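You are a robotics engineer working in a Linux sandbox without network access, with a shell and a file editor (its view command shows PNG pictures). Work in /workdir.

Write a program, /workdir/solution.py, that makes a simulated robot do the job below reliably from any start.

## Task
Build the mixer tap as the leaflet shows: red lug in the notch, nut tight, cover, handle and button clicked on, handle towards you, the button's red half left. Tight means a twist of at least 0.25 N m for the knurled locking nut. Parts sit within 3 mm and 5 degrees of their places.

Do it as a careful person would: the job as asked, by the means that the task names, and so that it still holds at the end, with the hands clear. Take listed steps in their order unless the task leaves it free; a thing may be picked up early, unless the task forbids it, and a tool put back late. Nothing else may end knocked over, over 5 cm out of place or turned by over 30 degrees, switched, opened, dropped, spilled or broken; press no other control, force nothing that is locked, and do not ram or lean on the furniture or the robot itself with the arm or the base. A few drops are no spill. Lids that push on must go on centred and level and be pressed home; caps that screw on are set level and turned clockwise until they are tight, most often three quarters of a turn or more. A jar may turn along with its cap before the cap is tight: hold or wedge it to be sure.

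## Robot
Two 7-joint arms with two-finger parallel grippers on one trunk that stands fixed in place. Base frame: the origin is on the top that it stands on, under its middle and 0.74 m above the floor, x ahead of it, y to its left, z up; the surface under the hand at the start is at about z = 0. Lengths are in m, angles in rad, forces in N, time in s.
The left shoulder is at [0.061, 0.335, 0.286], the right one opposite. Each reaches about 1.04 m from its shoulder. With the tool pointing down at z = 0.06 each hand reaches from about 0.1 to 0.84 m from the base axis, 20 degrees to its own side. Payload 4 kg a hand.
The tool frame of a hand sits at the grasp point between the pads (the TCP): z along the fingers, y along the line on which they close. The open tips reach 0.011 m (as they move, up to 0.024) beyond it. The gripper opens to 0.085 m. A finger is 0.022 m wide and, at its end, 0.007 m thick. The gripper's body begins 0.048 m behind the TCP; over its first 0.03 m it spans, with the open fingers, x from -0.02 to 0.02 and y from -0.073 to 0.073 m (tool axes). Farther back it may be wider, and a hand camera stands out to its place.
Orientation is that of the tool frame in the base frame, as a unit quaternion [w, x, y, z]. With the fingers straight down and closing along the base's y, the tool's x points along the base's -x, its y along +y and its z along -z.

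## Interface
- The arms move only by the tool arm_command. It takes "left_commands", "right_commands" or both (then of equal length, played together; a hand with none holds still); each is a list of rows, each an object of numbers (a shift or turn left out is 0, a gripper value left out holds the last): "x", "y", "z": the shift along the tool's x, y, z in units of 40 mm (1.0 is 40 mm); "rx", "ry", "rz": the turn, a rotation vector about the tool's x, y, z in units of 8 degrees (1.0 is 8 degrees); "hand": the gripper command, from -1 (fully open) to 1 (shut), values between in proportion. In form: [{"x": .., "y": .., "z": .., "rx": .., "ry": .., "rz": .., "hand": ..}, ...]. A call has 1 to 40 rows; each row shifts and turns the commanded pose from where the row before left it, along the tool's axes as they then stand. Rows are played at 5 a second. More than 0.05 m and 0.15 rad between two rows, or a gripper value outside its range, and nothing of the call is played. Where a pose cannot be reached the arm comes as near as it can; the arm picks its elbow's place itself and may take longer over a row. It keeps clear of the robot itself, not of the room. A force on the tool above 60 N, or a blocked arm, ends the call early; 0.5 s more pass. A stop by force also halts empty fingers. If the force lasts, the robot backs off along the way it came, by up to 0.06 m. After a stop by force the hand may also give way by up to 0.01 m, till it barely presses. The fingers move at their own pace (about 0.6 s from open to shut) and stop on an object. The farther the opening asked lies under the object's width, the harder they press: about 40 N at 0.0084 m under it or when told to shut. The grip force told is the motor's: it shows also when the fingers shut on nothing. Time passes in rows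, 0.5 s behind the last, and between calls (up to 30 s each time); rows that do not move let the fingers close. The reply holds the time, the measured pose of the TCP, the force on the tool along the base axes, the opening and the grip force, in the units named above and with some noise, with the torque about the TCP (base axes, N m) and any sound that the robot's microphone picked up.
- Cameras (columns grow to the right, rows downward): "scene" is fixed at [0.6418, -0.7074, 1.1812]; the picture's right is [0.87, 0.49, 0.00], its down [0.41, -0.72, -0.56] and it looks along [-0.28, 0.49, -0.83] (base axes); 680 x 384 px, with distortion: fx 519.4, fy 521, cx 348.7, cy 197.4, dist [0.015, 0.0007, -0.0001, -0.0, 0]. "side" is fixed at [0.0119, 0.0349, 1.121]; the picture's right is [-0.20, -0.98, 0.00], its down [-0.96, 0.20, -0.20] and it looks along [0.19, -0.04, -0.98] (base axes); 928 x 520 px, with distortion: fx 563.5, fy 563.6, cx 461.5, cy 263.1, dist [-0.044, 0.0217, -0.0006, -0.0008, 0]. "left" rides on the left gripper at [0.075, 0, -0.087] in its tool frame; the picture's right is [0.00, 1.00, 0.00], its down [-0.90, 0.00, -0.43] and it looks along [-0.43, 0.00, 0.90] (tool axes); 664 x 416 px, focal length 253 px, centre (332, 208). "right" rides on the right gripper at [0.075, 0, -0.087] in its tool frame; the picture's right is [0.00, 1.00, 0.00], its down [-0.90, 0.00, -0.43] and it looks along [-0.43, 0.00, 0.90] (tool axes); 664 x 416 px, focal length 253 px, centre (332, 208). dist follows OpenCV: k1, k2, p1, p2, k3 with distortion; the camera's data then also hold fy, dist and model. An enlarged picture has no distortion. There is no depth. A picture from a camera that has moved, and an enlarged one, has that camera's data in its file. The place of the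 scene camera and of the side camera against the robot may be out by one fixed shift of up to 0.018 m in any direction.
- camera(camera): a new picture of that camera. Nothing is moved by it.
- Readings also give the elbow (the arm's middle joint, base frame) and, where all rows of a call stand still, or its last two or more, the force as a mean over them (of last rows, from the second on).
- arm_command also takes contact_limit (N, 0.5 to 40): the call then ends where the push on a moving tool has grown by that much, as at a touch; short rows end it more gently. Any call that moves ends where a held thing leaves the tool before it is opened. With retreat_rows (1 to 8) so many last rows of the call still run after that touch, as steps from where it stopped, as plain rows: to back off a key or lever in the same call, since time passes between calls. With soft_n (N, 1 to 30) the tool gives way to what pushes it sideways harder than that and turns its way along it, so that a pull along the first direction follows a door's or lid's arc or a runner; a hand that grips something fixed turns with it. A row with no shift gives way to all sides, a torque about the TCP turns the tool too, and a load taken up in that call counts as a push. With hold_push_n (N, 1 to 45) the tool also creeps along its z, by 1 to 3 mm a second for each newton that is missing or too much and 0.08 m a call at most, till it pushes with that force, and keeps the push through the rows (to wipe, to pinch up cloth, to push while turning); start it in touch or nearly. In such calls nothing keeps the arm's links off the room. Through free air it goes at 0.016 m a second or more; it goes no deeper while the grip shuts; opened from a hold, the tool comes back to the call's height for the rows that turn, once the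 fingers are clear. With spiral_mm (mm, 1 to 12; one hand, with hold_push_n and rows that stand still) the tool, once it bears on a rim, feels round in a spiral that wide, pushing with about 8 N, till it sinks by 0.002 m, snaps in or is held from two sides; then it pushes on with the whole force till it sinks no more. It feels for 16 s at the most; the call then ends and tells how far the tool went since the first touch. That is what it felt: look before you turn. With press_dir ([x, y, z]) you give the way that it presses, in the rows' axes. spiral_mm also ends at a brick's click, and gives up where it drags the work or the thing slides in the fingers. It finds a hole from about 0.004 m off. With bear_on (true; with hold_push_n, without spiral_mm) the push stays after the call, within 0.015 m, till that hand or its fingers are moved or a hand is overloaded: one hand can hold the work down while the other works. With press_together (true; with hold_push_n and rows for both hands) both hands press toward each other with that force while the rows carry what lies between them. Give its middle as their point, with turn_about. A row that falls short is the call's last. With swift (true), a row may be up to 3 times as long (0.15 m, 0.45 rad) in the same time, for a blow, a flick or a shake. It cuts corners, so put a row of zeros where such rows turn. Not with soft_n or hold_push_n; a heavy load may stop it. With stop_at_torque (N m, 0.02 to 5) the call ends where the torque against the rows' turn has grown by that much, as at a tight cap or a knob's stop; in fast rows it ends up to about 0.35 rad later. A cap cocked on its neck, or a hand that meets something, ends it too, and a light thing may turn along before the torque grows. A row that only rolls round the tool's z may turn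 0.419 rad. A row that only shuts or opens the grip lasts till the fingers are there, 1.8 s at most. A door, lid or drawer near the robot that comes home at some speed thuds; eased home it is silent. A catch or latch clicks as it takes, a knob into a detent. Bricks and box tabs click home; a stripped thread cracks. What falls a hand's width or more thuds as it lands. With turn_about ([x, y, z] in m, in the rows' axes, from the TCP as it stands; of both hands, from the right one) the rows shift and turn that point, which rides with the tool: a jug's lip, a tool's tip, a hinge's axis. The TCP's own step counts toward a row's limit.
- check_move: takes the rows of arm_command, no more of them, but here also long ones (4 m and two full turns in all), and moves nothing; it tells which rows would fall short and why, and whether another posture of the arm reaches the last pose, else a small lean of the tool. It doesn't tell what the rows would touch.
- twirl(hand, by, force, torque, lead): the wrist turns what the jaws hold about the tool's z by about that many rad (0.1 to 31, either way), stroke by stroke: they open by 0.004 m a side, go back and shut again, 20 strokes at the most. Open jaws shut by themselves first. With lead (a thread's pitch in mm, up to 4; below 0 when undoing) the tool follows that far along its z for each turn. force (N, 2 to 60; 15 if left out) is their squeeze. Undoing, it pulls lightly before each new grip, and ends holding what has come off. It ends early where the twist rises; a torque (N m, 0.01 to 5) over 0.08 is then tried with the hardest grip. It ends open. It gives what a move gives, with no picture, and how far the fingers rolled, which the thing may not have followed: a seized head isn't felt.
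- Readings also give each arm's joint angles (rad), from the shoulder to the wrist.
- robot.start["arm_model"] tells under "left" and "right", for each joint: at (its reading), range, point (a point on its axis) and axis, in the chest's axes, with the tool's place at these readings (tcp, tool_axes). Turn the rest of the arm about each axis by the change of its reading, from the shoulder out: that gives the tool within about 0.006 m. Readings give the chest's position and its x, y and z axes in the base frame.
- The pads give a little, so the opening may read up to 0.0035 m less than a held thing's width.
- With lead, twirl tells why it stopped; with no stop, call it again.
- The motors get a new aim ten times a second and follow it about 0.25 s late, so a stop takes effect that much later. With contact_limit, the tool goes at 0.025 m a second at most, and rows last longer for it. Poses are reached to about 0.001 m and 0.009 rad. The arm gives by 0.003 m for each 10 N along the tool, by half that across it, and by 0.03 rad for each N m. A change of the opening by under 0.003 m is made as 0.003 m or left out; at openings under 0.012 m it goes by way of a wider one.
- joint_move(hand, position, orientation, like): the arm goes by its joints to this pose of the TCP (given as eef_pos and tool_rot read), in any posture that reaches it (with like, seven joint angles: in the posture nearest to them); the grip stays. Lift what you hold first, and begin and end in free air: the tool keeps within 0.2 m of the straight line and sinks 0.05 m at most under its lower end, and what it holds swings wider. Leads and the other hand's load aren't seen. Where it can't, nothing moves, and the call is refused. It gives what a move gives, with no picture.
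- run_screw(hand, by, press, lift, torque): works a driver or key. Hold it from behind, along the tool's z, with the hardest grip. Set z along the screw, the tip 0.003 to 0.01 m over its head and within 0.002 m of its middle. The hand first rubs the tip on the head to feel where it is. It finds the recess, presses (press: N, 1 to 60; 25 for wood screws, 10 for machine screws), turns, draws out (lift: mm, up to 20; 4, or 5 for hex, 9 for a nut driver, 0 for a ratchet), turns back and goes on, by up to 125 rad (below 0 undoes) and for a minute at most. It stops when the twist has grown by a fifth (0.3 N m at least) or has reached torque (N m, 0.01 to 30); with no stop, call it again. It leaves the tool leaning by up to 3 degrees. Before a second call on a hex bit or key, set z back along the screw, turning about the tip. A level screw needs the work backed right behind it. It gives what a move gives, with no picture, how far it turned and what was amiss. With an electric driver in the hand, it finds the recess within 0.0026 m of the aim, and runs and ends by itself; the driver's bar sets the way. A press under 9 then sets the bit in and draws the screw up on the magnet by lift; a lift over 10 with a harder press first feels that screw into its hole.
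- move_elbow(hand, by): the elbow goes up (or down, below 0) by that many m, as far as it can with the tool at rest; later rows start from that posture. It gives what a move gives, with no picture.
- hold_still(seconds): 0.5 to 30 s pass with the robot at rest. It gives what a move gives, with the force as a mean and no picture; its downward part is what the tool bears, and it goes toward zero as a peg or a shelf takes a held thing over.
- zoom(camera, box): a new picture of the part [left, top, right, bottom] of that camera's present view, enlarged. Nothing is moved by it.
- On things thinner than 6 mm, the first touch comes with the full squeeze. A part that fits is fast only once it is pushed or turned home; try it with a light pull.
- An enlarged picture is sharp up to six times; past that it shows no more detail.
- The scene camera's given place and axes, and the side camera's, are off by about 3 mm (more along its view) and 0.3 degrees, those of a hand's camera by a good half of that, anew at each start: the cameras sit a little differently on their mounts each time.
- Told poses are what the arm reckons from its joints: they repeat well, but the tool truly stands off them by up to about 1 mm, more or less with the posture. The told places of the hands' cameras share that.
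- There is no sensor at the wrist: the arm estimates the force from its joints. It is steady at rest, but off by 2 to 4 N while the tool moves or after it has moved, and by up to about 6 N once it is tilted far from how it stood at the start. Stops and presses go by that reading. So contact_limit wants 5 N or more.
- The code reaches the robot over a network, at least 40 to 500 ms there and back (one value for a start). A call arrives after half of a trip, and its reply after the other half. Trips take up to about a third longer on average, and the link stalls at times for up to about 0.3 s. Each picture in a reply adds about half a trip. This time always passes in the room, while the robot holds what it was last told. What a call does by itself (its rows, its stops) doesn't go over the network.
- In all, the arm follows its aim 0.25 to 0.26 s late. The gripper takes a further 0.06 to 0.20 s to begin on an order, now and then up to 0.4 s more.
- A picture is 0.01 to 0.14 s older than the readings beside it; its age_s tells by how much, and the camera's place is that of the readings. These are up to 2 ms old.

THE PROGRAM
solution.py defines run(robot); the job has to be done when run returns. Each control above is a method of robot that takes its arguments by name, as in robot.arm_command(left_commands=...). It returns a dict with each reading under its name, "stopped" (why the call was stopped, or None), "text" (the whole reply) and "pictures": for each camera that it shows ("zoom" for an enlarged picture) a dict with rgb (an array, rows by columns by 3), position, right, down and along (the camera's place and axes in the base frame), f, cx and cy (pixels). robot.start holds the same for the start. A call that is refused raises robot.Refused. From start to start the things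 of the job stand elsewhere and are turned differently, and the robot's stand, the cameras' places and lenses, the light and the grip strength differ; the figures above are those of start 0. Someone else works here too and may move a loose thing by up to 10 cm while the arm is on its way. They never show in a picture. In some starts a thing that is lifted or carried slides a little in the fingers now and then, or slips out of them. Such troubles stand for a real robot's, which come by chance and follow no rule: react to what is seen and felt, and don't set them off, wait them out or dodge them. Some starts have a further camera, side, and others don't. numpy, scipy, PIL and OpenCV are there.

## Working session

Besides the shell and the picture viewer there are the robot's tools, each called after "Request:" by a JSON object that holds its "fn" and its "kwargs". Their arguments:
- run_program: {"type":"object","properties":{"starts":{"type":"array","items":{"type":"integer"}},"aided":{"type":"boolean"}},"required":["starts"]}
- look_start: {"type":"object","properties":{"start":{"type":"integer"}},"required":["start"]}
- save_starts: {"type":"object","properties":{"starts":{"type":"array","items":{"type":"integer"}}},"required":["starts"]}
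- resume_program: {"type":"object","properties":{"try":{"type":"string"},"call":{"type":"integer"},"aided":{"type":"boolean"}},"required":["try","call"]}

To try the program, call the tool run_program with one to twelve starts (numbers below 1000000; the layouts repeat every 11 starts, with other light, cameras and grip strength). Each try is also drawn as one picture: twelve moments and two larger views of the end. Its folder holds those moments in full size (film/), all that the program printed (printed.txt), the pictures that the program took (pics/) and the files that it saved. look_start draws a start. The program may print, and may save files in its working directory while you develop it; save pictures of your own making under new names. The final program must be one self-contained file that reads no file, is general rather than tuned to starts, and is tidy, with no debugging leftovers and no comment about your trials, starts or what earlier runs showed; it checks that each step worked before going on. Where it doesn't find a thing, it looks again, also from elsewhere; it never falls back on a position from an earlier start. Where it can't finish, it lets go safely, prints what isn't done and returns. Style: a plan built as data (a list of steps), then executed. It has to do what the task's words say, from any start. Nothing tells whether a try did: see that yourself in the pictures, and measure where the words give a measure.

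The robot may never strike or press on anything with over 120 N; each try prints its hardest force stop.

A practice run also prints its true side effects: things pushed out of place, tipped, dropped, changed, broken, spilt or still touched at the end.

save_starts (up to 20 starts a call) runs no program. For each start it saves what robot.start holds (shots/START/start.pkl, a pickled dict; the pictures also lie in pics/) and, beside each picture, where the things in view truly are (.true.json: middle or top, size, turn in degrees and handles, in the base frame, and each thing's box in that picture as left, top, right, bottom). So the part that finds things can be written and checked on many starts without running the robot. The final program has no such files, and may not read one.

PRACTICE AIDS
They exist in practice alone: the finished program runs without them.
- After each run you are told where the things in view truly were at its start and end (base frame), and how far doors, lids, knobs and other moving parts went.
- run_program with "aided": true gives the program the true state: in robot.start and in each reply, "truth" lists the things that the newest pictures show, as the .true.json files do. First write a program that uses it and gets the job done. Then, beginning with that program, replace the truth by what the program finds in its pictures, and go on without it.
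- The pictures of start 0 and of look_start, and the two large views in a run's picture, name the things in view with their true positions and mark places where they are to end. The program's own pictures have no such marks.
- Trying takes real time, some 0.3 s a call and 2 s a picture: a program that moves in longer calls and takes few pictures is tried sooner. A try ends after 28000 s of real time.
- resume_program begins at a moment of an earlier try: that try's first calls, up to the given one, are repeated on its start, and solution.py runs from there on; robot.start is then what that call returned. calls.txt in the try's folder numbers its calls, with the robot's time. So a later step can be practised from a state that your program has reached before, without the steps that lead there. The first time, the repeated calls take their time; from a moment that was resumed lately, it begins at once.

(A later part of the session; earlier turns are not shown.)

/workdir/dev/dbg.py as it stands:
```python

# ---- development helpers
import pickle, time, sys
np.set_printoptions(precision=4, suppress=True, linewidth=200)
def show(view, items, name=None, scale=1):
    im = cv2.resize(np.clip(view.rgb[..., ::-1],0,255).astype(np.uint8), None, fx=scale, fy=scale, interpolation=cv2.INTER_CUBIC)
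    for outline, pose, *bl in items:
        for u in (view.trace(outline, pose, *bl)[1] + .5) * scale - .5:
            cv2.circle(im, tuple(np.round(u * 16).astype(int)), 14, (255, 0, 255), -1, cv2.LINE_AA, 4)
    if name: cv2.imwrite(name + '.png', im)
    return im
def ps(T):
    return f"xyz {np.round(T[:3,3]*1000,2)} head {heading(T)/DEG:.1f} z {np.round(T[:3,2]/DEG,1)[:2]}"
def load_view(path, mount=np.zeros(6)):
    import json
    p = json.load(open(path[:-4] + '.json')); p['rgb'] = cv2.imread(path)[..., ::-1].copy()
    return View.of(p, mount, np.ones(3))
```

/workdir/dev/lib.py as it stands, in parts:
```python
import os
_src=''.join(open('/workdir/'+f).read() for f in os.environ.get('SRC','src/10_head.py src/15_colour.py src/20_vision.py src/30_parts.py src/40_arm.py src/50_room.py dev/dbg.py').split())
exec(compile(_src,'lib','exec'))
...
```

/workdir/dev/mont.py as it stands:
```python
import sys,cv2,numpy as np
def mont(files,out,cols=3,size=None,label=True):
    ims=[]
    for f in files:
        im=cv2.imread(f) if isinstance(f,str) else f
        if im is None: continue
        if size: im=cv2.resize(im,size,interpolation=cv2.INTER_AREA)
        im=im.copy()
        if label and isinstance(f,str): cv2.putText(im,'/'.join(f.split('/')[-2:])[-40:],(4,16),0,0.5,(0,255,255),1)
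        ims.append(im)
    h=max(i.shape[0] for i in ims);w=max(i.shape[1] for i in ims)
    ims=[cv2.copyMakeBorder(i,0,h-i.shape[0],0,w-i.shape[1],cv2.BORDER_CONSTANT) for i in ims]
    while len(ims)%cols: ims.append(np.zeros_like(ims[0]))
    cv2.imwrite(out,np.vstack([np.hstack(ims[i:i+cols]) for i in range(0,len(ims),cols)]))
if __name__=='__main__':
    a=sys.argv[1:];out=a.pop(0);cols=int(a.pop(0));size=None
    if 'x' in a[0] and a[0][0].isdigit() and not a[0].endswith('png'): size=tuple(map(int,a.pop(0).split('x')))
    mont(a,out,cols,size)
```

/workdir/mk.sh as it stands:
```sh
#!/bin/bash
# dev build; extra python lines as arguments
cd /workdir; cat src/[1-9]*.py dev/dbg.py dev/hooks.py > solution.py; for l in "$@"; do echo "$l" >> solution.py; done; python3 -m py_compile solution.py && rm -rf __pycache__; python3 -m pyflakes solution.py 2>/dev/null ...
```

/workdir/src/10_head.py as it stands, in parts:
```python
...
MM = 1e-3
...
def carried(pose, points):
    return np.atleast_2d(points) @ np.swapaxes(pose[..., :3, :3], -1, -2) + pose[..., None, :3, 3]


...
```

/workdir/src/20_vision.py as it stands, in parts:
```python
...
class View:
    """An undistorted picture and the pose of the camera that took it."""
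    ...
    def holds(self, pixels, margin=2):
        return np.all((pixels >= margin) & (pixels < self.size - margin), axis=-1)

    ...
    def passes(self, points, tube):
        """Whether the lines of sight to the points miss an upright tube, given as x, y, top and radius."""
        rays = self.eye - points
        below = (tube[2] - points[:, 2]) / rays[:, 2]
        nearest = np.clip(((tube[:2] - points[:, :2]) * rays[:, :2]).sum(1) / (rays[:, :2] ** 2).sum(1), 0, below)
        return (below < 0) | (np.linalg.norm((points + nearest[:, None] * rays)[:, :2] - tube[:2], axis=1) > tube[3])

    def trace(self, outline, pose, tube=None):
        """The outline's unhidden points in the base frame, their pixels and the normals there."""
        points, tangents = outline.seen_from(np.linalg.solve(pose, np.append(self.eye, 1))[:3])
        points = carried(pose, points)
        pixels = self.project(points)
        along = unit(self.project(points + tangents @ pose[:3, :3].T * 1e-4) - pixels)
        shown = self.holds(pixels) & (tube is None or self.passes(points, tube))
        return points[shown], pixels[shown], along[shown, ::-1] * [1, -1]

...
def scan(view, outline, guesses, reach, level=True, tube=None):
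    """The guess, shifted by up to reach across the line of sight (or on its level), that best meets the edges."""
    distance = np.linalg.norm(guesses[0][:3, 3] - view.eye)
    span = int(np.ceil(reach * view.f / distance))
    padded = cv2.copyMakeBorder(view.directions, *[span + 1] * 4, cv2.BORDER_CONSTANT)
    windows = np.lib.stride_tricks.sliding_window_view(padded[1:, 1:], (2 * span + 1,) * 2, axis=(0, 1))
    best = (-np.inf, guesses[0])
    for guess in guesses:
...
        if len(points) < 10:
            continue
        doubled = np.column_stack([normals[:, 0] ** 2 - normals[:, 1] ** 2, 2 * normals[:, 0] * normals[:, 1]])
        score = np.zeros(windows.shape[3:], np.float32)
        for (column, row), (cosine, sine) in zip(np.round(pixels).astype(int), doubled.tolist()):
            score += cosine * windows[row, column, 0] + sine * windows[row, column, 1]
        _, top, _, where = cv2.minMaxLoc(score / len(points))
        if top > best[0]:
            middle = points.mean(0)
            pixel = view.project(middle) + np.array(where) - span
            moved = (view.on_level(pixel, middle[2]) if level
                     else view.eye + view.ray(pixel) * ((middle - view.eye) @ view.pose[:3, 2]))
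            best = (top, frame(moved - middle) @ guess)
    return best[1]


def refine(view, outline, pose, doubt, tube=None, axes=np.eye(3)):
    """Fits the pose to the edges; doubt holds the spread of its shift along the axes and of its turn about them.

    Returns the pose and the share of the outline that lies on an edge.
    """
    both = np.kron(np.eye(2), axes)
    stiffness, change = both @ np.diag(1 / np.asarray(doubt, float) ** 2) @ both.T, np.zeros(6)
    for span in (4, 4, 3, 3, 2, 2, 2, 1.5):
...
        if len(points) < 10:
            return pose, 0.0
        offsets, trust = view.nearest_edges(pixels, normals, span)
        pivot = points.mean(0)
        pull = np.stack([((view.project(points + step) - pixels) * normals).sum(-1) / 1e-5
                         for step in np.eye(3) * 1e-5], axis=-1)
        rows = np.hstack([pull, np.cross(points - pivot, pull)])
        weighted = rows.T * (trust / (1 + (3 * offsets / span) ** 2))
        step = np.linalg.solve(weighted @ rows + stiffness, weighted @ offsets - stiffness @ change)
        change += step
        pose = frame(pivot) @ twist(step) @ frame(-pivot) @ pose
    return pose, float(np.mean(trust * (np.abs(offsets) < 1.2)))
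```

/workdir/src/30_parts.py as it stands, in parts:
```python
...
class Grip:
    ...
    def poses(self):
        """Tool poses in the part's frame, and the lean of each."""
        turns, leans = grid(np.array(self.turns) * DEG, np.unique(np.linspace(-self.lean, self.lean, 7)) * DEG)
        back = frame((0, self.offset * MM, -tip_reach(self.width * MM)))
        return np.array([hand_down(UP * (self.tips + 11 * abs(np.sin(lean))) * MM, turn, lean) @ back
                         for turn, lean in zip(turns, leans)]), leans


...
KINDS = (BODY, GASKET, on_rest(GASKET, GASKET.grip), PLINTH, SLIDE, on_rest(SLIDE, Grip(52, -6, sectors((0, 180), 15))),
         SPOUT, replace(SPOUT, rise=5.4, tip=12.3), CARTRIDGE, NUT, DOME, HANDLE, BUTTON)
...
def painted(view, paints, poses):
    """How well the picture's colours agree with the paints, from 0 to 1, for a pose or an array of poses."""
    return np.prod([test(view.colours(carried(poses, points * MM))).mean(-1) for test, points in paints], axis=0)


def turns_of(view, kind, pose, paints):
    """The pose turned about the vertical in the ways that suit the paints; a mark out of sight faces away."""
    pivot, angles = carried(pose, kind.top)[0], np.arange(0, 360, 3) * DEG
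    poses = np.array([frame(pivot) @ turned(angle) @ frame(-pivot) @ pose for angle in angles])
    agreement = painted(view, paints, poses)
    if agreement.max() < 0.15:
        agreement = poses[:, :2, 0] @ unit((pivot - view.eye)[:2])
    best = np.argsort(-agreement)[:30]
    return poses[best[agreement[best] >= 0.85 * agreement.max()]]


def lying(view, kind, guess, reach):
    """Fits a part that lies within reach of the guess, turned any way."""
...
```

```bash
cd /workdir; sed -n '/=== 2/,$p' runs/022_start3/printed.txt | cut -c1-200 | head -120; python3 dev/mont.py my/m.png 2 runs/022_start3/f063*.jpg runs/022_start3/f065*.jpg
```

```text
=== 2 gasket on the body (call 63, t 91, real 51)
   #64 t93 r arm_c2  p[ 252.7 -101.5  290. ] F[ 1.1 -1.7  0.5] w85.1 
   #65 t103 l joint0  p[236.1 477.1 369.7] F[ 1.7 -0.7 -0.7] w85.1 
   #67 t111 r joint0  p[162.6 227.1 289.8] F[ 0.2 -0.3  0.3] w85.1 
  take right cost 0.85 yaw 77 lean 0 swivel -0.00
   #68 t113 r arm_c1 [0.6] p[162.8 226.9 289.6] F[ 0.4 -0.5  0.9] w17.6 
   #69 t115 r arm_c6  p[163.  226.4 109. ] F[-0.9  0.1  1.7] w17.6 
    f011_lying_gasket q 0.00 xyz [133.12 225.27   0.02] head -72.6 z [-0. -0.] | d [-7.3 -6.   0.1] 0.0deg
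    f012_lying_gasket q 0.75 xyz [137.74 229.24  13.64] head -70.5 z [-0.  0.] | d [-2.7 -2.  -0.3] 2.1deg
   #71 t117 r arm_c4  p[160.2 225.1  45.8] F[ 0.  -1.4  1.8] w17.6 
   #72 t119 r arm_c6 {'contact_limit': 6} p[160.2 225.4  37.9] F[-2.3  0.1  1.2] w17.6 stopped in row 6 (right hand): TOUCH
   #73 t120 r arm_c1 [1.0] p[160.3 225.3  38.1] F[-1.7 -0.5  1.6] w8.8 
   #74 t122 r arm_c5  p[159.9 225.   73.2] F[-0.5 -1.3  0.3] w8.8 
   #75 t124 r arm_c9  p[160.3 224.8 289.9] F[ 0.7 -1.2  1.1] w8.8 
   #77 t129 r joint0  p[274.  -88.8 290.4] F[-0.7 -1.4  0.8] w8.8 
  take right cost 0.22 yaw 120 lean 0 swivel -0.00
   #78 t131 r arm_c6  p[273.8 -89.4 159.7] F[ 1.7 -1.3  1.7] w8.8 
    f013_gripped_gasket q 0.63 xyz [ 253.67 -101.18  136.39] head -30.1 z [0.2 0.2] | d [-0.4 -0.1  1.1] 0.2deg
   #80 t132 r arm_c1  p[274.3 -88.6 146.8] F[ 0.2 -1.3  1.1] w8.8 
   #81 t134 r arm_c8 {'contact_limit': 6} p[273.9 -89.1 142.1] F[ 0.4 -1.1  1.7] w8.8 stopped in row 8 (right hand): TOUCH
  lower to 115.5 -> 118.6
   #82 t136 r arm_c1 [0.6] p[274.6 -88.4 142.1] F[ 0.1 -2.4  0.7] w16.8 
   #83 t137 r arm_c2  p[274.6 -88.7 167.8] F[-0.5 -0.2  1.5] w16.8 
    f014_seated_gasket q 0.89 xyz [ 254.65 -101.53   29.66] head 179.8 z [0.1 0.2] | d [ 0.3 -0.8 -0.4] 0.4deg
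  inspect gasket -0.4 mm -0.0 deg
=== 3 plinth ring on the gasket (call 84, t 137, real 67)
   #86 t142 l joint0  p[399.8 177.3 289.6] F[-0.1  1.5 -0.2] w85.1 
  take left cost 0.24 yaw -150 lean 0 swivel 0.00
   #87 t143 l arm_c1 [-0.74] p[399.6 177.6 289.8] F[-0.1  1.5 -0.1] w74.4 
   #88 t144 l arm_c6  p[399.1 177.6  90. ] F[0.  0.2 0.5] w74.4 
    f015_lying_plinth q 0.92 xyz [398.28 176.67   0.44] head -0.0 z [-0.  0.] | d [-1.  -1.   0.5] 0.0deg
   #90 t146 l arm_c3  p[398.2 176.2  36.3] F[ 0.9  0.3 -0.1] w74.4 
   #91 t148 l arm_c4 {'contact_limit': 6} p[398.3 176.7  21.8] F[1.  1.2 0.7] w74.4 
   #92 t149 l arm_c1 [-0.08] p[398.2 176.5  21.7] F[0.7 1.  0.7] w57.6 
   #93 t150 l arm_c5  p[397.8 176.9  56.8] F[ 0.2  0.5 -2. ] w57.6 
   #94 t153 l arm_c10  p[397.5 177.  290.7] F[-0.7  0.6 -2.1] w57.6 
   #95 t155 r arm_c5  p[274.9 -89.2 289.9] F[ 0.5 -1.1  0.9] w16.8 
   #96 t158 r joint0  p[ 359.8 -330.   369.9] F[-0.3 -0.1  2.8] w16.8 
   #98 t161 l joint0  p[255.4 -99.  289.6] F[ 1.2  0.9 -0.6] w57.6 
  take left cost 0.12 yaw 150 lean 0 swivel 0.00
   #99 t162 l arm_c6  p[255.7 -98.6 156.9] F[1.2 1.2 0.6] w57.6 
    f016_gripped_plinth q 0.84 xyz [254.77 -96.77 135.34] head -59.6 z [ 0.3 -0. ] | d [-1.1  1.8 -0.3] 0.2deg
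   #101 t164 l arm_c1  p[ 256.7 -100.2  144.8] F[ 0.   1.4 -0.2] w57.6 
    f017_gripped_plinth q 0.86 xyz [256.13 -98.77 123.57] head -59.6 z [ 0.2 -0. ] | d [ 0.4 -0.4  0.3] 0.1deg
   #103 t165 l arm_c1  p[ 256.7 -100.3  145.1] F[0.  1.3 0. ] w57.6 
   #104 t167 l arm_c8 {'contact_limit': 7} p[ 256.3 -100.3  131. ] F[ 1.4  0.3 -0.4] w57.6 
  lower to 109.0 -> 109.4
   #105 t170 l arm_c11 {'contact_limit': 12} p[ 256.7 -100.3   90.3] F[ 0.2  1.  -0.5] w57.6 
  lower to 68.4 -> 68.7
   #106 t171 l arm_c1 [-0.74] p[ 256.6 -100.3   90.5] F[ 0.1  1.  -0.1] w74.9 
   #107 t173 l arm_c4  p[256.5 -99.2 168.9] F[ 0.3 -0.2 -2.3] w74.9 
    f018_seated_plinth q 0.88 xyz [255.95 -98.96  34.57] head 180.0 z [ 0.1 -0.2] | d [ 0.2 -0.4  0.2] 0.3deg
  inspect plinth ring 0.2 mm -0.0 deg
=== 4 lower slide ring on (call 108, t 173, real 81)
   #109 t175 l arm_c5  p[256.1 -99.8 290.8] F[ 1.   1.4 -0.4] w74.9 
   #110 t178 l joint0  p[220.  272.3 369.9] F[ 0.1 -0.3  0. ] w74.9 
   #112 t188 r joint0  p[195.1  55.5 289.6] F[-1.  -0.7 -0.5] w16.8 
  take right cost 0.82 yaw -58 lean 8 swivel -0.00
   #113 t189 r arm_c1 [-0.6] p[194.9  56.1 289.7] F[-1.2  0.4  0.2] w68.5 
   #114 t191 r arm_c6  p[195.6  56.   99.2] F[-0.1 -1.2  2.5] w68.5 
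    f019_lying_slide q 0.00 xyz [190.87  72.17   0.63] head 106.6 z [ 0. -0.] | d [2.6 5.5 0.6] 0.0deg
    f020_lying_slide q 0.71 xyz [193.75  66.77  14.21] head -74.4 z [ 0. -0.] | d [5.5 0.1 0.2] 179.0deg
   #116 t193 r arm_c3  p[195.7  62.6  44. ] F[ 0.9 -1.5  0.3] w68.5 
   #117 t194 r arm_c1  p[195.8  62.6  44.3] F[ 1.1 -2.   0.4] w68.5 
   #118 t195 r arm_c4 {'contact_limit': 6} p[195.2  64.1  29.5] F[-0.3 -1.6  1.9] w68.5 
   #119 t196 r arm_c1 [0.06] p[195.2  64.   29.7] F[-0.3 -1.6  2.3] w51.5 
   #120 t198 r arm_c5  p[194.7  64.4  64.8] F[-0.3 -1.   1.1] w51.5 
   #121 t200 r arm_c9  p[194.4  63.9 289.8] F[ 0.  -0.6  0.6] w51.5 
   #123 t206 r joint0  p[257.4 -99.9 289.6] F[-0.4 -2.3  0.5] w51.5 
  take right cost 0.09 yaw 15 lean 8 swivel -0.00
   #124 t208 r arm_c6  p[ 257.2 -100.   150. ] F[-1.3 -0.9 -0.1] w51.5 
    f021_gripped_slide q 0.79 xyz [ 254.41 -101.3   134.98] head -179.7 z [-0.3  0.7] | d [ 0.2 -0.6  0.5] 0.7deg
   #126 t210 r arm_c1  p[257.7 -99.6 138. ] F[ 0.5 -0.7  1.5] w51.5 
   #127 t212 r arm_c7 {'contact_limit': 7} p[257.9 -99.7 123.7] F[ 0.1 -0.5  0.8] w51.5 
  lower to 109.0 -> 108.6
   #128 t214 r arm_c9 {'contact_limit': 12} p[257.4 -99.1  89.3] F[-1.  -0.4  1.7] w51.5 
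  lower to 74.9 -> 74.2
   #129 t215 r arm_c1 [-0.6] p[257.3 -99.1  89.2] F[-1.  -0.6  1.8] w68.5 
   #130 t217 r arm_c4  p[257.  -99.3 167.4] F[-1.1 -1.4  1.5] w68.5 
    f022_seated_slide q 0.83 xyz [ 253.43 -100.47   47.14] head 180.0 z [0.3 0.1] | d [-1.   0.2  0.1] 0.4deg
  inspect slide ring 0.1 mm -0.0 deg
=== 5 room made for the spout (call 131, t 217, real 97)
=== 6 spout on (call 131, t 217, real 97)
   #132 t219 r arm_c5  p[257.2 -99.5 290.5] F[-0.1  0.7  0.4] w68.5 
   #133 t221 r joint0  p[ 341.9 -228.1  370.3] F[ 0.3 -1.1  0.5] w68.5 
   #135 t232 l joint0  p[126.4 -40.4 289.5] F[1.  1.4 0.1] w74.9 
  take left cost 0.47 yaw -23 lean 1 swivel 0.00
   #136 t233 l arm_c1 [-0.6] p[126.4 -40.3 289.5] F[ 1.5  1.2 -0.5] w67.5 
   #137 t235 l arm_c6  p[126.3 -39.6 111.3] F[-0.1 -0.3 -0.1] w67.5 
    f023_lying_spout q 0.64 xyz [124.64 -36.26   0.42] head -179.3 z [-0.2 -1.4] | d [-0.6  2.7 -0.1] 126.0deg
    f024_lying_spout q 0.33 xyz [118.14 -27.74   6.48] head -60.3 z [  8.  -11.4] | d [-7.1 11.2  1.1] 7.1deg
   #139 t238 l arm_c8  p[126.4 -39.6 289.6] F[ 0.7  0.4 -1.5] w67.5 
   #141 t240 l joint0  p[125.  -39.1 289.8] F[-0.3  0.1 -1.4] w67.5 
  take left cost 2.89 yaw -14 lean 1 swivel 0.00
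   #142 t240 l arm_c1 [-0.6] p[124.9 -39.1 289.7] F[-0.3  0.2 -1.4] w67.5 
   #143 t242 l arm_c6  p[124.8 -38.8 111.1] F[ 1.7 -0.9  0.5] w67.5 
    f025_lying_spout q 0.62 xyz [123.47 -37.12   0.86] head -55.8 z [ 1.5 -0.5] | d [-1.2 -0.9  0.4] 123.5deg
    f026_lying_spout q 0.47 xyz [116.29 -28.84   6.93] head -57.1 z [ 10.2 -10.2] | d [-8.4  7.5  1.6] 122.8deg
   #145 t246 l arm_c8  p[124.7 -38.3 290.8] F[-0.5  0.3 -1.7] w67.5 
   #147 t247 l joint0  p[126.2 -38.3 290. ] F[-0.8  0.3 -2.2] w67.5 
  take left cost 0.29 yaw -26 lean 2 swivel 0.00
   #148 t248 l arm_c1 [-0.6] p[126.1 -38.2 290.2] F[-0.8  0.3 -2.2] w67.5 
   #149 t250 l arm_c6  p[126.3 -37.7 111.2] F[-0.1  1.4  0.1] w67.5 
    f027_lying_spout q 0.60 xyz [125.32 -36.29   0.85] head -176.2 z [-0.7 -1.7] | d [ 1.9  0.8 -0. ] 120.4deg
    f028_lying_spout q 0.24 xyz [135.35 -38.48   6.01] head -179.1 z [-13.1  -0. ] | d [11.8 -1.4  0.3] 123.4deg
   #151 t253 l arm_c8  p[126.5 -38.3 290.4] F[ 0.3 -0.4 -3.4] w67.5 
   #153 t255 l joint0  p[123.7 -39.8 290.3] F[ 0.6 -0.1 -1.7] w67.5 
  take left cost 1.56 yaw -11 lean 2 swivel 0.00
   #154 t256 l arm_c1 [-0.6] p[123.8 -39.7 290.5] F[ 0.6 -0.1 -1.7] w67.5 
   #155 t258 l arm_c6  p[124.2 -39.4 111.4] F[0.6 0.5 0.1] w67.5 
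    f029_lying_spout q 0.78 xyz [123.59 -36.8    1.27] head -53.4 z [ 1.4 -1.2] | d [-1.7 -0.5  0.4] 122.8deg
    f030_lying_spout q 0.53 xyz [121.28 -29.78   4.75] head -55.9 z [ 4.5 -9.3] | d [-4.1  6.7 -1. ] 120.1deg
spout on: the spout isn't where it was seen
   #157 t261 l arm_c8  p[123.7 -39.2 290.6] F[ 0.4  0.5 -1.1] w67.5 
   #159 t262 l joint0  p[126.3 -39.  289.7] F[ 0.7 -0.3 -0.7] w67.5 
  take left cost 0.30 yaw -23 lean 2 swivel 0.00
   #160 t263 l arm_c1 [-0.6] p[126.3 -39.1 289.8] F[ 0.7 -0.2 -0.7] w67.5 
   #161 t265 l arm_c6  p[125.8 -39.1 111.3] F[ 0.7 -0.1 -0.4] w67.5 
    f031_lying_spout q 0.63 xyz [125.8  -36.77   1.1 ] head -179.4 z [-1.  -1.1] | d [ 2.2  0.  -0.2] 126.0deg
    f032_lying_spout q 0.24 xyz [135.37 -38.37   5.94] head -179.2 z [-12.9   0.2] | d [11.7 -1.5 -0.2] 125.9deg
```

View /workdir/my/m.png

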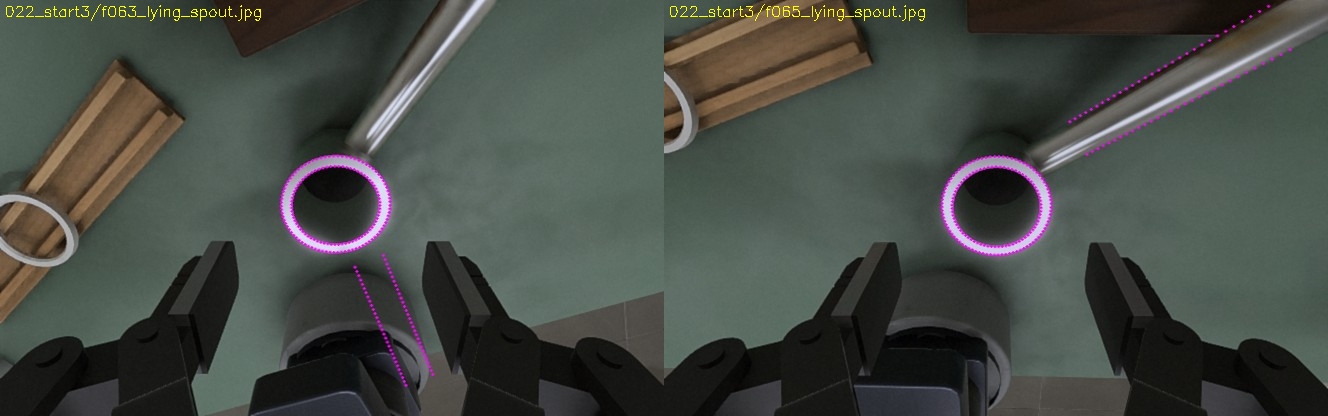

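```bash
cd /workdir; python3 - <<'E'
p='src/20_vision.py';s=open(p).read()
s=s.replace('''        """The outline's unhidden points in the base frame, their pixels and the normals there."""''','''        """The outline's points in view, their pixels, the normals there, and how many points aren't behind the tube."""''')
s=s.replace('''        shown = self.holds(pixels) & (tube is None or self.passes(points, tube))
        return points[shown], pixels[shown], along[shown, ::-1] * [1, -1]''','''        unhidden = np.ones(len(points), bool) if tube is None else self.passes(points, tube)
        shown = self.holds(pixels) & unhidden
        return points[shown], pixels[shown], along[shown, ::-1] * [1, -1], unhidden.sum()''')
s=s.replace("points, pixels, normals = view.trace(outline, guess, tube)","points, pixels, normals, count = view.trace(outline, guess, tube)")
s=s.replace("cv2.minMaxLoc(score / len(points))","cv2.minMaxLoc(score / count)")
s=s.replace("points, pixels, normals = view.trace(outline, pose, tube)","points, pixels, normals, _ = view.trace(outline, pose, tube)")
open(p,'w').write(s)
p='src/30_parts.py';s=open(p).read()
s=s.replace('''    return np.prod([test(view.colours(carried(poses, points * MM))).mean(-1) for test, points in paints], axis=0)
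''','''    agreement = 1.0
    for test, points in paints:
        colours = view.colours(carried(poses, points * MM))
        shown = colours[..., 1] > 0
        agreement = agreement * (test(colours) * shown).sum(-1) / np.maximum(shown.sum(-1), len(points) / 3)
    return agreement
''')
s=s.replace('''    best = np.argsort(-agreement)[:30]
    return poses[best[agreement[best] >= 0.85 * agreement.max()]]''','''    best = np.argsort(-agreement)[:90 if kind.limb else 30]
    return poses[best[agreement[best] >= (0.6 if kind.limb else 0.85) * agreement.max()]]''')
open(p,'w').write(s)
E
cat > dev/t15.py <<'E'
import sys,glob,pickle,time
sys.path.insert(0,'/workdir/dev')
from lib import *
ims=[]
for f in sorted(sum([glob.glob(g) for g in sys.argv[1:]],[])):
    d=pickle.load(open(f,'rb'));v=View(d['rgb'].astype(np.float32),d['pose'],d['f'],d['centre']);k=KINDS[d['kind']]
    t=time.time();r=lying(v,k,d['guess'],*d['args'])
    print(f[-45:],f"q {r.score:.2f} (was {d['q']:.2f})",ps(r.pose),f"{time.time()-t:.1f}s")
    ims.append(show(v,[(k.outline,r.pose)]))
while len(ims)%3: ims.append(ims[0]*0)
cv2.imwrite('/workdir/my/m.png',np.vstack([np.hstack(ims[i:i+3]) for i in range(0,min(len(ims),12),3)]))
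E
python3 dev/t15.py 'runs/022*/f02[3-9]*lying*.pkl' 'runs/022*/f03[0-9]*lying*.pkl'; cat dev/t7.py; time python3 dev/t7.py 0 2 3 7 2>&1 | tail -50
```

```text
runs/022_start3/f023_lying_spout.pkl q 0.91 (was 0.64) xyz [123.51 -35.99   0.96] head -53.4 z [ 1.4 -1.9] 0.1s
runs/022_start3/f024_lying_spout.pkl q 0.55 (was 0.33) xyz [116.73 -28.35   6.59] head -56.6 z [  9.5 -10.8] 0.1s
runs/022_start3/f025_lying_spout.pkl q 0.93 (was 0.62) xyz [123.57 -36.63   0.94] head -53.4 z [ 1.4 -1.1] 0.1s
runs/022_start3/f026_lying_spout.pkl q 0.53 (was 0.47) xyz [116.29 -28.81   6.96] head -57.1 z [ 10.2 -10.2] 0.1s
runs/022_start3/f027_lying_spout.pkl q 0.87 (was 0.60) xyz [123.47 -36.59   1.05] head -53.2 z [ 1.6 -1.4] 0.1s
runs/022_start3/f028_lying_spout.pkl q 0.54 (was 0.24) xyz [116.7  -28.76   6.7 ] head -56.6 z [  9.6 -10.5] 0.1s
runs/022_start3/f029_lying_spout.pkl q 0.93 (was 0.78) xyz [123.59 -36.8    1.27] head -53.4 z [ 1.5 -1.2] 0.1s
runs/022_start3/f030_lying_spout.pkl q 0.57 (was 0.53) xyz [121.49 -29.66   4.76] head -55.9 z [ 4.3 -9.4] 0.1s
runs/022_start3/f031_lying_spout.pkl q 0.86 (was 0.63) xyz [123.94 -36.26   1.28] head -53.3 z [ 1.3 -1.7] 0.1s
runs/022_start3/f032_lying_spout.pkl q 0.57 (was 0.24) xyz [117.28 -28.29   6.87] head -56.8 z [  9.2 -11. ] 0.1s
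runs/022_start3/f033_lying_spout.pkl q 0.88 (was 0.89) xyz [123.85 -36.56   1.45] head -53.5 z [ 1.2 -1.2] 0.1s
runs/022_start3/f034_lying_spout.pkl q 0.82 (was 0.82) xyz [123.23 -33.84   1.65] head -54.5 z [ 2.  -4.6] 0.1s
runs/022_start3/f035_lying_spout.pkl q 0.86 (was 0.65) xyz [124.09 -36.65   1.4 ] head -53.3 z [ 1.2 -1.4] 0.1s
runs/022_start3/f036_lying_spout.pkl q 0.55 (was 0.33) xyz [117.66 -28.32   7.06] head -56.8 z [  8.8 -11.1] 0.1s
runs/022_start3/f037_lying_spout.pkl q 0.93 (was 0.62) xyz [123.85 -36.83   1.43] head -53.3 z [ 1.2 -1.1] 0.1s
runs/022_start3/f038_lying_spout.pkl q 0.53 (was 0.47) xyz [116.49 -28.55   7.62] head -57.0 z [ 10.  -10.7] 0.1s
runs/022_start3/f039_lying_spout.pkl q 0.92 (was 0.62) xyz [123.75 -36.68   1.52] head -53.2 z [ 1.3 -1.3] 0.1s
exec(open('/workdir/dev/lib.py').read())
names=[k.name for k in (BODY,GASKET,PLINTH,SLIDE,SLIDE,SPOUT,CARTRIDGE,NUT,DOME,HANDLE,BUTTON)]
for n in map(int,sys.argv[1:]):
    tr,vs=survey(n);T=true_poses(tr);S=[];t0=time.time()
    for v in vs: S+=sightings(View.from_above(v),names)
    A=agreed(S,names);line=f'{n} dt {time.time()-t0:.0f} '
    for s in A:
        c=[(np.linalg.norm(P[:3,3]-s.pose[:3,3]),wrapped(heading(s.pose)-heading(P),np.pi if s.kind.rise==14 else 2*np.pi)) for k,P in T if k.name==s.kind.name]
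        if c:
            d,h=min(c);line+=f"{s.kind.name[:4]} {s.score:.2f} {d*1000:.0f}"+(f" h{h/DEG:.0f}" if s.kind.marks or s.kind.rise else '')+(' !!!' if d>0.01 else '')+' | '
    miss=list(names)
    for s in A: miss.remove(s.kind.name)
    F=[s for s in S if all(np.linalg.norm(s.top-a.top)>0.02 or a.kind.name!=s.kind.name for a in A)]
    print(line,'MISSING',miss,'\n      false:',[(s.kind.name[:4],s.kind.rise,round(float(s.score),2)) for s in sorted(F,key=lambda s:-s.score)[:5]])
0 dt 23 nut 0.97 7 | spou 0.97 2 h-0 | slid 0.80 3 h1 | slid 0.80 1 h1 | hand 0.92 1 h0 | gask 0.76 1 h1 | dome 0.98 1 | butt 0.82 6 h-8 | cart 0.63 2 h-2 | plin 0.81 4 |  MISSING [] 
      false: [('nut', 0, 0.66), ('slid', 0, 0.66), ('nut', 0, 0.6), ('nut', 0, 0.57), ('tap ', 0, 0.5)]
2 dt 22 hand 0.95 1 h0 | plin 0.86 0 | gask 0.81 0 h-0 | slid 0.77 0 h2 | slid 0.77 1 h1 | dome 0.98 1 | nut 0.91 0 | butt 0.82 1 h-0 | spou 0.81 1 h-4 | cart 0.52 0 h1 |  MISSING [] 
      false: [('nut', 0, 0.57), ('nut', 0, 0.53), ('tap ', 0, 0.53), ('spou', 0.5, 0.53), ('plin', 0, 0.5)]
3 dt 19 spou 0.97 2 h-0 | plin 0.84 1 | gask 0.82 2 h-0 | nut 0.86 1 | slid 0.78 3 h1 | slid 0.80 1 h-1 | butt 0.84 1 h5 | dome 0.98 1 | hand 0.96 3 h-0 | cart 0.65 1 h-0 |  MISSING [] 
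      false: [('nut', 0, 0.6), ('nut', 0, 0.58), ('plin', 0, 0.55), ('gask', 0, 0.53), ('plin', 0, 0.51)]
7 dt 19 hand 0.95 3 h-0 | plin 0.86 2 | dome 0.97 1 | slid 0.86 2 h0 | slid 0.86 2 h1 | nut 0.96 2 | butt 0.86 3 h1 | gask 0.80 2 h1 | spou 0.81 2 h1 | cart 0.48 2 h-6 |  MISSING [] 
      false: [('slid', 0, 0.74), ('gask', 0, 0.65), ('nut', 0, 0.65), ('nut', 0, 0.59), ('tap ', 0, 0.46)]
real	1m23.534s
user	1m23.812s
sys	0m0.564s
```

```bash
cd /workdir; ./mk.sh
```

```text
(no output)
```

Request:
{"fn": "run_program", "kwargs": {"starts": [3]}}

```text
start 3: the program ran to its end; ended at 335 s after 210 calls; force stops 0; side effects: none; picture: runs/023_start3/film.png
truly, at the start (base frame, m): base gasket middle [0.139, 0.23, 0.016], turned -74.0 degrees; plinth ring middle [0.397, 0.176, 0.007], turned -11.0 degrees; slide ring middle [0.163, 0.148, 0.016], turned -74.0 degrees; swivel spout middle [0.17, -0.101, 0.036], turned 37.0 degrees; slide ring middle [0.187, 0.065, 0.016], turned -74.0 degrees; valve cartridge middle [0.366, -0.124, 0.036], turned 90.0 degrees; knurled locking nut middle [0.433, 0.277, 0.008], turned 148.0 degrees; dome cover middle [0.415, -0.37, 0.012], turned -163.0 degrees; tap handle middle [0.293, -0.286, 0.017], turned -90.0 degrees; hot and cold button middle [0.393, -0.281, 0.006], turned 3.0 degrees; tap carton middle [0.63, 0.37, 0.035], turned -86.0 degrees; mixer tap leaflet middle [0.572, -0.181, 0.133], turned -91.0 degrees; ring rest middle [0.163, 0.148, 0.007], turned -74.0 degrees
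truly, at the end (base frame, m): base gasket middle [0.255, -0.101, 0.032], turned -17.0 degrees; plinth ring middle [0.255, -0.1, 0.041], turned -7.0 degrees; slide ring middle [0.166, 0.148, 0.016], turned -71.0 degrees; swivel spout middle [0.181, -0.122, 0.087], turned -74.0 degrees; slide ring middle [0.254, -0.101, 0.049], turned 15.0 degrees; valve cartridge middle [0.366, -0.124, 0.036], turned 90.0 degrees; knurled locking nut middle [0.433, 0.277, 0.008], turned 148.0 degrees; dome cover middle [0.415, -0.37, 0.012], turned -163.0 degrees; tap handle middle [0.293, -0.286, 0.017], turned -90.0 degrees; hot and cold button middle [0.393, -0.281, 0.006], turned 3.0 degrees; mixer tap leaflet middle [0.572, -0.181, 0.133], turned -91.0 degrees; ring rest middle [0.168, 0.148, 0.007], turned -71.0 degrees; prop block middle [0.225, -0.423, 0.017], turned -90.0 degrees
 F[0.1 0.5 1.5] w44.8 stopped in row 15 (left hand): TOUCH
   #188 t310 l arm_c2  p[255.7 -98.3 167.5] F[ 1.  -0.6 -1.5] w44.8 
    f032_seated_spout q 0.72 xyz [255.4  -99.62  52.66] head -164.2 z [-0.3 -0.2] | d [-0.5 -1.   0.8] 15.6deg
  inspect spout 0.8 mm 15.6 deg
spout on: the spout sits 1 mm high and 16 degrees round
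    f033_seated_spout q 0.74 xyz [255.35 -99.75  52.71] head -164.2 z [-0.3 -0.1] | d [-0.5 -1.1  0.8] 15.7deg
  inspect spout 0.8 mm 15.7 deg
   #191 t312 l arm_c5  p[255.8 -97.5 289.8] F[ 0.7 -1.  -1.9] w44.8 
   #193 t313 l joint0  p[256.  -98.3 290.5] F[ 0.2 -0.1  0. ] w44.8 
  take left cost 0.05 yaw -135 lean 0 swivel 0.00
   #194 t314 l arm_c1 [-0.06] p[255.9 -98.3 290.4] F[ 0.2 -0.1  0.1] w44.8 
   #195 t316 l arm_c4  p[256.3 -98.5 149.8] F[1.  1.3 0.3] w44.8 
   #196 t316 l arm_c1  p[255.9 -98.9 130. ] F[ 1.   2.4 -1.1] w44.8 
   #197 t320 l arm_c24 {'contact_limit': 15} p[256.8 -98.4 123.2] F[0.3 0.1 2.3] w44.8 stopped in row 15 (left hand): TOUCH
   #198 t321 l arm_c2  p[255.9 -98.3 168.4] F[ 0.7  0.6 -1.4] w44.8 
    f034_seated_spout q 0.67 xyz [255.38 -99.34  52.79] head -165.2 z [-0.2 -0.2] | d [-0.5 -0.7  0.9] 14.6deg
  inspect spout 0.9 mm 14.6 deg
spout on: the spout sits 1 mm high and 15 degrees round
    f035_seated_spout q 0.74 xyz [255.53 -99.31  52.68] head -163.9 z [-0.3 -0.2] | d [-0.4 -0.7  0.8] 15.9deg
  inspect spout 0.8 mm 15.9 deg
   #201 t324 l arm_c5  p[256.  -97.8 289.9] F[ 0.5  0.  -1.8] w44.8 
   #203 t325 l joint0  p[255.9 -98.1 289.4] F[ 0.4  0.2 -1.4] w44.8 
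  take left cost 0.05 yaw -135 lean 0 swivel 0.00
   #204 t326 l arm_c1 [-0.06] p[255.9 -98.1 289.5] F[ 0.5  0.2 -1.5] w44.8 
   #205 t327 l arm_c4  p[255.8 -98.3 150.1] F[ 0.6  0.9 -1.3] w44.8 
   #206 t328 l arm_c1  p[255.7 -98.6 129.7] F[ 0.8  0.4 -1. ] w44.8 
   #207 t332 l arm_c24 {'contact_limit': 15} p[256.9 -98.3 123.3] F[0.  0.3 0.9] w44.8 stopped in row 16 (left hand): TOUCH
   #208 t333 l arm_c2  p[255.7 -98.3 168.4] F[ 1.2  0.  -1.2] w44.8 
    f036_seated_spout q 0.74 xyz [255.56 -99.42  52.61] head -164.0 z [-0.3 -0.1] | d [-0.3 -0.8  0.7] 15.9deg
  inspect spout 0.7 mm 15.9 deg
spout on: the spout sits 1 mm high and 16 degrees round
=== 13 hands clear (call 209, t 333, real 151)
   #210 t335 l arm_c5  p[255.7 -97.6 290.1] F[ 0.5  1.2 -2.6] w44.8 
Not done: spout on; upper slide ring on; cartridge in, its red lug in the notch; nut tight; dome cover clicked on; handle clicked on, towards the robot; button clicked on, red half left
```

```bash
cd /workdir; sed -n '/=== 6/,$p' runs/023_start3/printed.txt | cut -c1-200 | head -40; python3 dev/mont.py my/m.png 2 runs/023_start3/f02[3-8]*.jpg
```

```text
=== 6 spout on (call 128, t 219, real 105)
   #129 t222 r arm_c5  p[ 256.5 -100.5  290.8] F[-0.3 -1.6  0.1] w68.0 
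   #130 t224 r joint0  p[ 342.  -227.9  370. ] F[-0.1 -1.1  1.4] w68.0 
   #132 t229 l joint0  p[126.  -40.7 289.8] F[ 0.   0.7 -1.4] w74.9 
  take left cost 0.33 yaw -53 lean 1 swivel 0.00
   #133 t230 l arm_c1 [-0.6] p[126.3 -40.6 289.7] F[ 0.   0.8 -1.4] w68.0 
   #134 t232 l arm_c6  p[125.9 -40.7 111.1] F[0.5 0.5 1.1] w67.5 
    f022_lying_spout q 0.88 xyz [124.29 -36.75   0.76] head -53.6 z [ 0.8 -1.4] | d [-0.7  2.3  0.3] 0.8deg
    f023_lying_spout q 0.42 xyz [121.38 -33.12   5.79] head -54.5 z [  7.8 -10.5] | d [-3.6  5.9  0.4] 1.5deg
   #136 t233 l arm_c2  p[124.9 -38.7  75. ] F[ 1.1  1.1 -0.2] w67.5 
   #137 t236 l arm_c9 {'contact_limit': 6} p[124.6 -38.1  41.4] F[ 0.6  0.2 -0.7] w67.5 
   #138 t237 l arm_c1 [0.06] p[124.6 -38.3  41.3] F[ 0.7  0.5 -0.1] w50.4 
   #139 t239 l arm_c5  p[124.6 -37.9  76.6] F[ 0.2  0.3 -3.9] w50.4 
   #140 t241 l arm_c9  p[124.9 -37.  290.1] F[-1.1 -0.1 -5.1] w50.4 
   #142 t249 l joint0  p[255.5 -98.4 289.6] F[ 0.3  0.8 -3.3] w50.4 
  take left cost 0.22 yaw -180 lean 0 swivel 0.00
   #143 t251 l arm_c5  p[255.  -98.  175.6] F[ 1.4  0.9 -1.8] w50.4 
    f024_gripped_spout q 0.79 xyz [255.29 -96.87 135.37] head 164.7 z [ 0.2 -0.2] | d [-0.1  1.7  0.3] 15.7deg
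   #145 t252 l arm_c2  p[255.4 -99.8 163.3] F[-0.3  1.2 -3. ] w50.4 
   #146 t255 l arm_c8 {'contact_limit': 7} p[255.8 -99.6 149.9] F[ 0.5 -0.6 -2.5] w50.4 
  lower to 109.0 -> 109.3
   #147 t258 l arm_c15 {'contact_limit': 12} p[ 255.7 -100.    92.3] F[0.2 1.1 3.5] w50.4 
  lower to 49.5 -> 51.7
   #148 t260 l arm_c1 [-0.6] p[ 255.7 -100.    92.5] F[ 1.2 -0.8  0. ] w68.0 
   #149 t261 l arm_c4  p[256.8 -99.5 168.4] F[ 0.6 -0.3 -1.9] w68.0 
    f025_seated_spout q 0.80 xyz [255.1  -99.3   52.88] head -163.8 z [-0.3  0.2] | d [-0.8 -0.7  1. ] 16.0deg
  inspect spout 1.0 mm 16.0 deg
   #151 t263 l arm_c5  p[255.6 -99.5 290.2] F[ 1.  -0.4 -1.6] w68.0 
   #153 t265 l joint0  p[255.9 -99.  290.1] F[ 0.4 -0.5 -1. ] w68.0 
  take left cost 0.05 yaw -150 lean 0 swivel 0.00
   #154 t266 l arm_c1 [-0.06] p[255.9 -99.  290.1] F[ 0.4 -0.5 -1. ] w44.8 
   #155 t268 l arm_c4  p[255.4 -98.8 150.1] F[ 1.2 -0.1 -1.4] w44.8 
   #156 t269 l arm_c1  p[256.3 -98.4 130. ] F[0.5 0.4 0.1] w44.8 
   #157 t273 l arm_c24 {'contact_limit': 15} p[257.  -98.3 123.4] F[0.9 1.1 2.4] w44.8 stopped in row 16 (left hand): TOUCH
   #158 t274 l arm_c2  p[255.9 -98.2 167.3] F[ 0.8  0.8 -1.7] w44.8 
    f026_seated_spout q 0.68 xyz [255.43 -99.49  52.87] head -164.7 z [-0.3 -0. ] | d [-0.5 -0.8  1. ] 15.1deg
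  inspect spout 1.0 mm 15.1 deg
spout on: the spout sits 1 mm high and 15 degrees round
    f027_seated_spout q 0.77 xyz [255.39 -99.56  52.75] head -163.9 z [-0.3  0.1] | d [-0.5 -0.9  0.9] 15.9deg
  inspect spout 0.9 mm 15.9 deg
```

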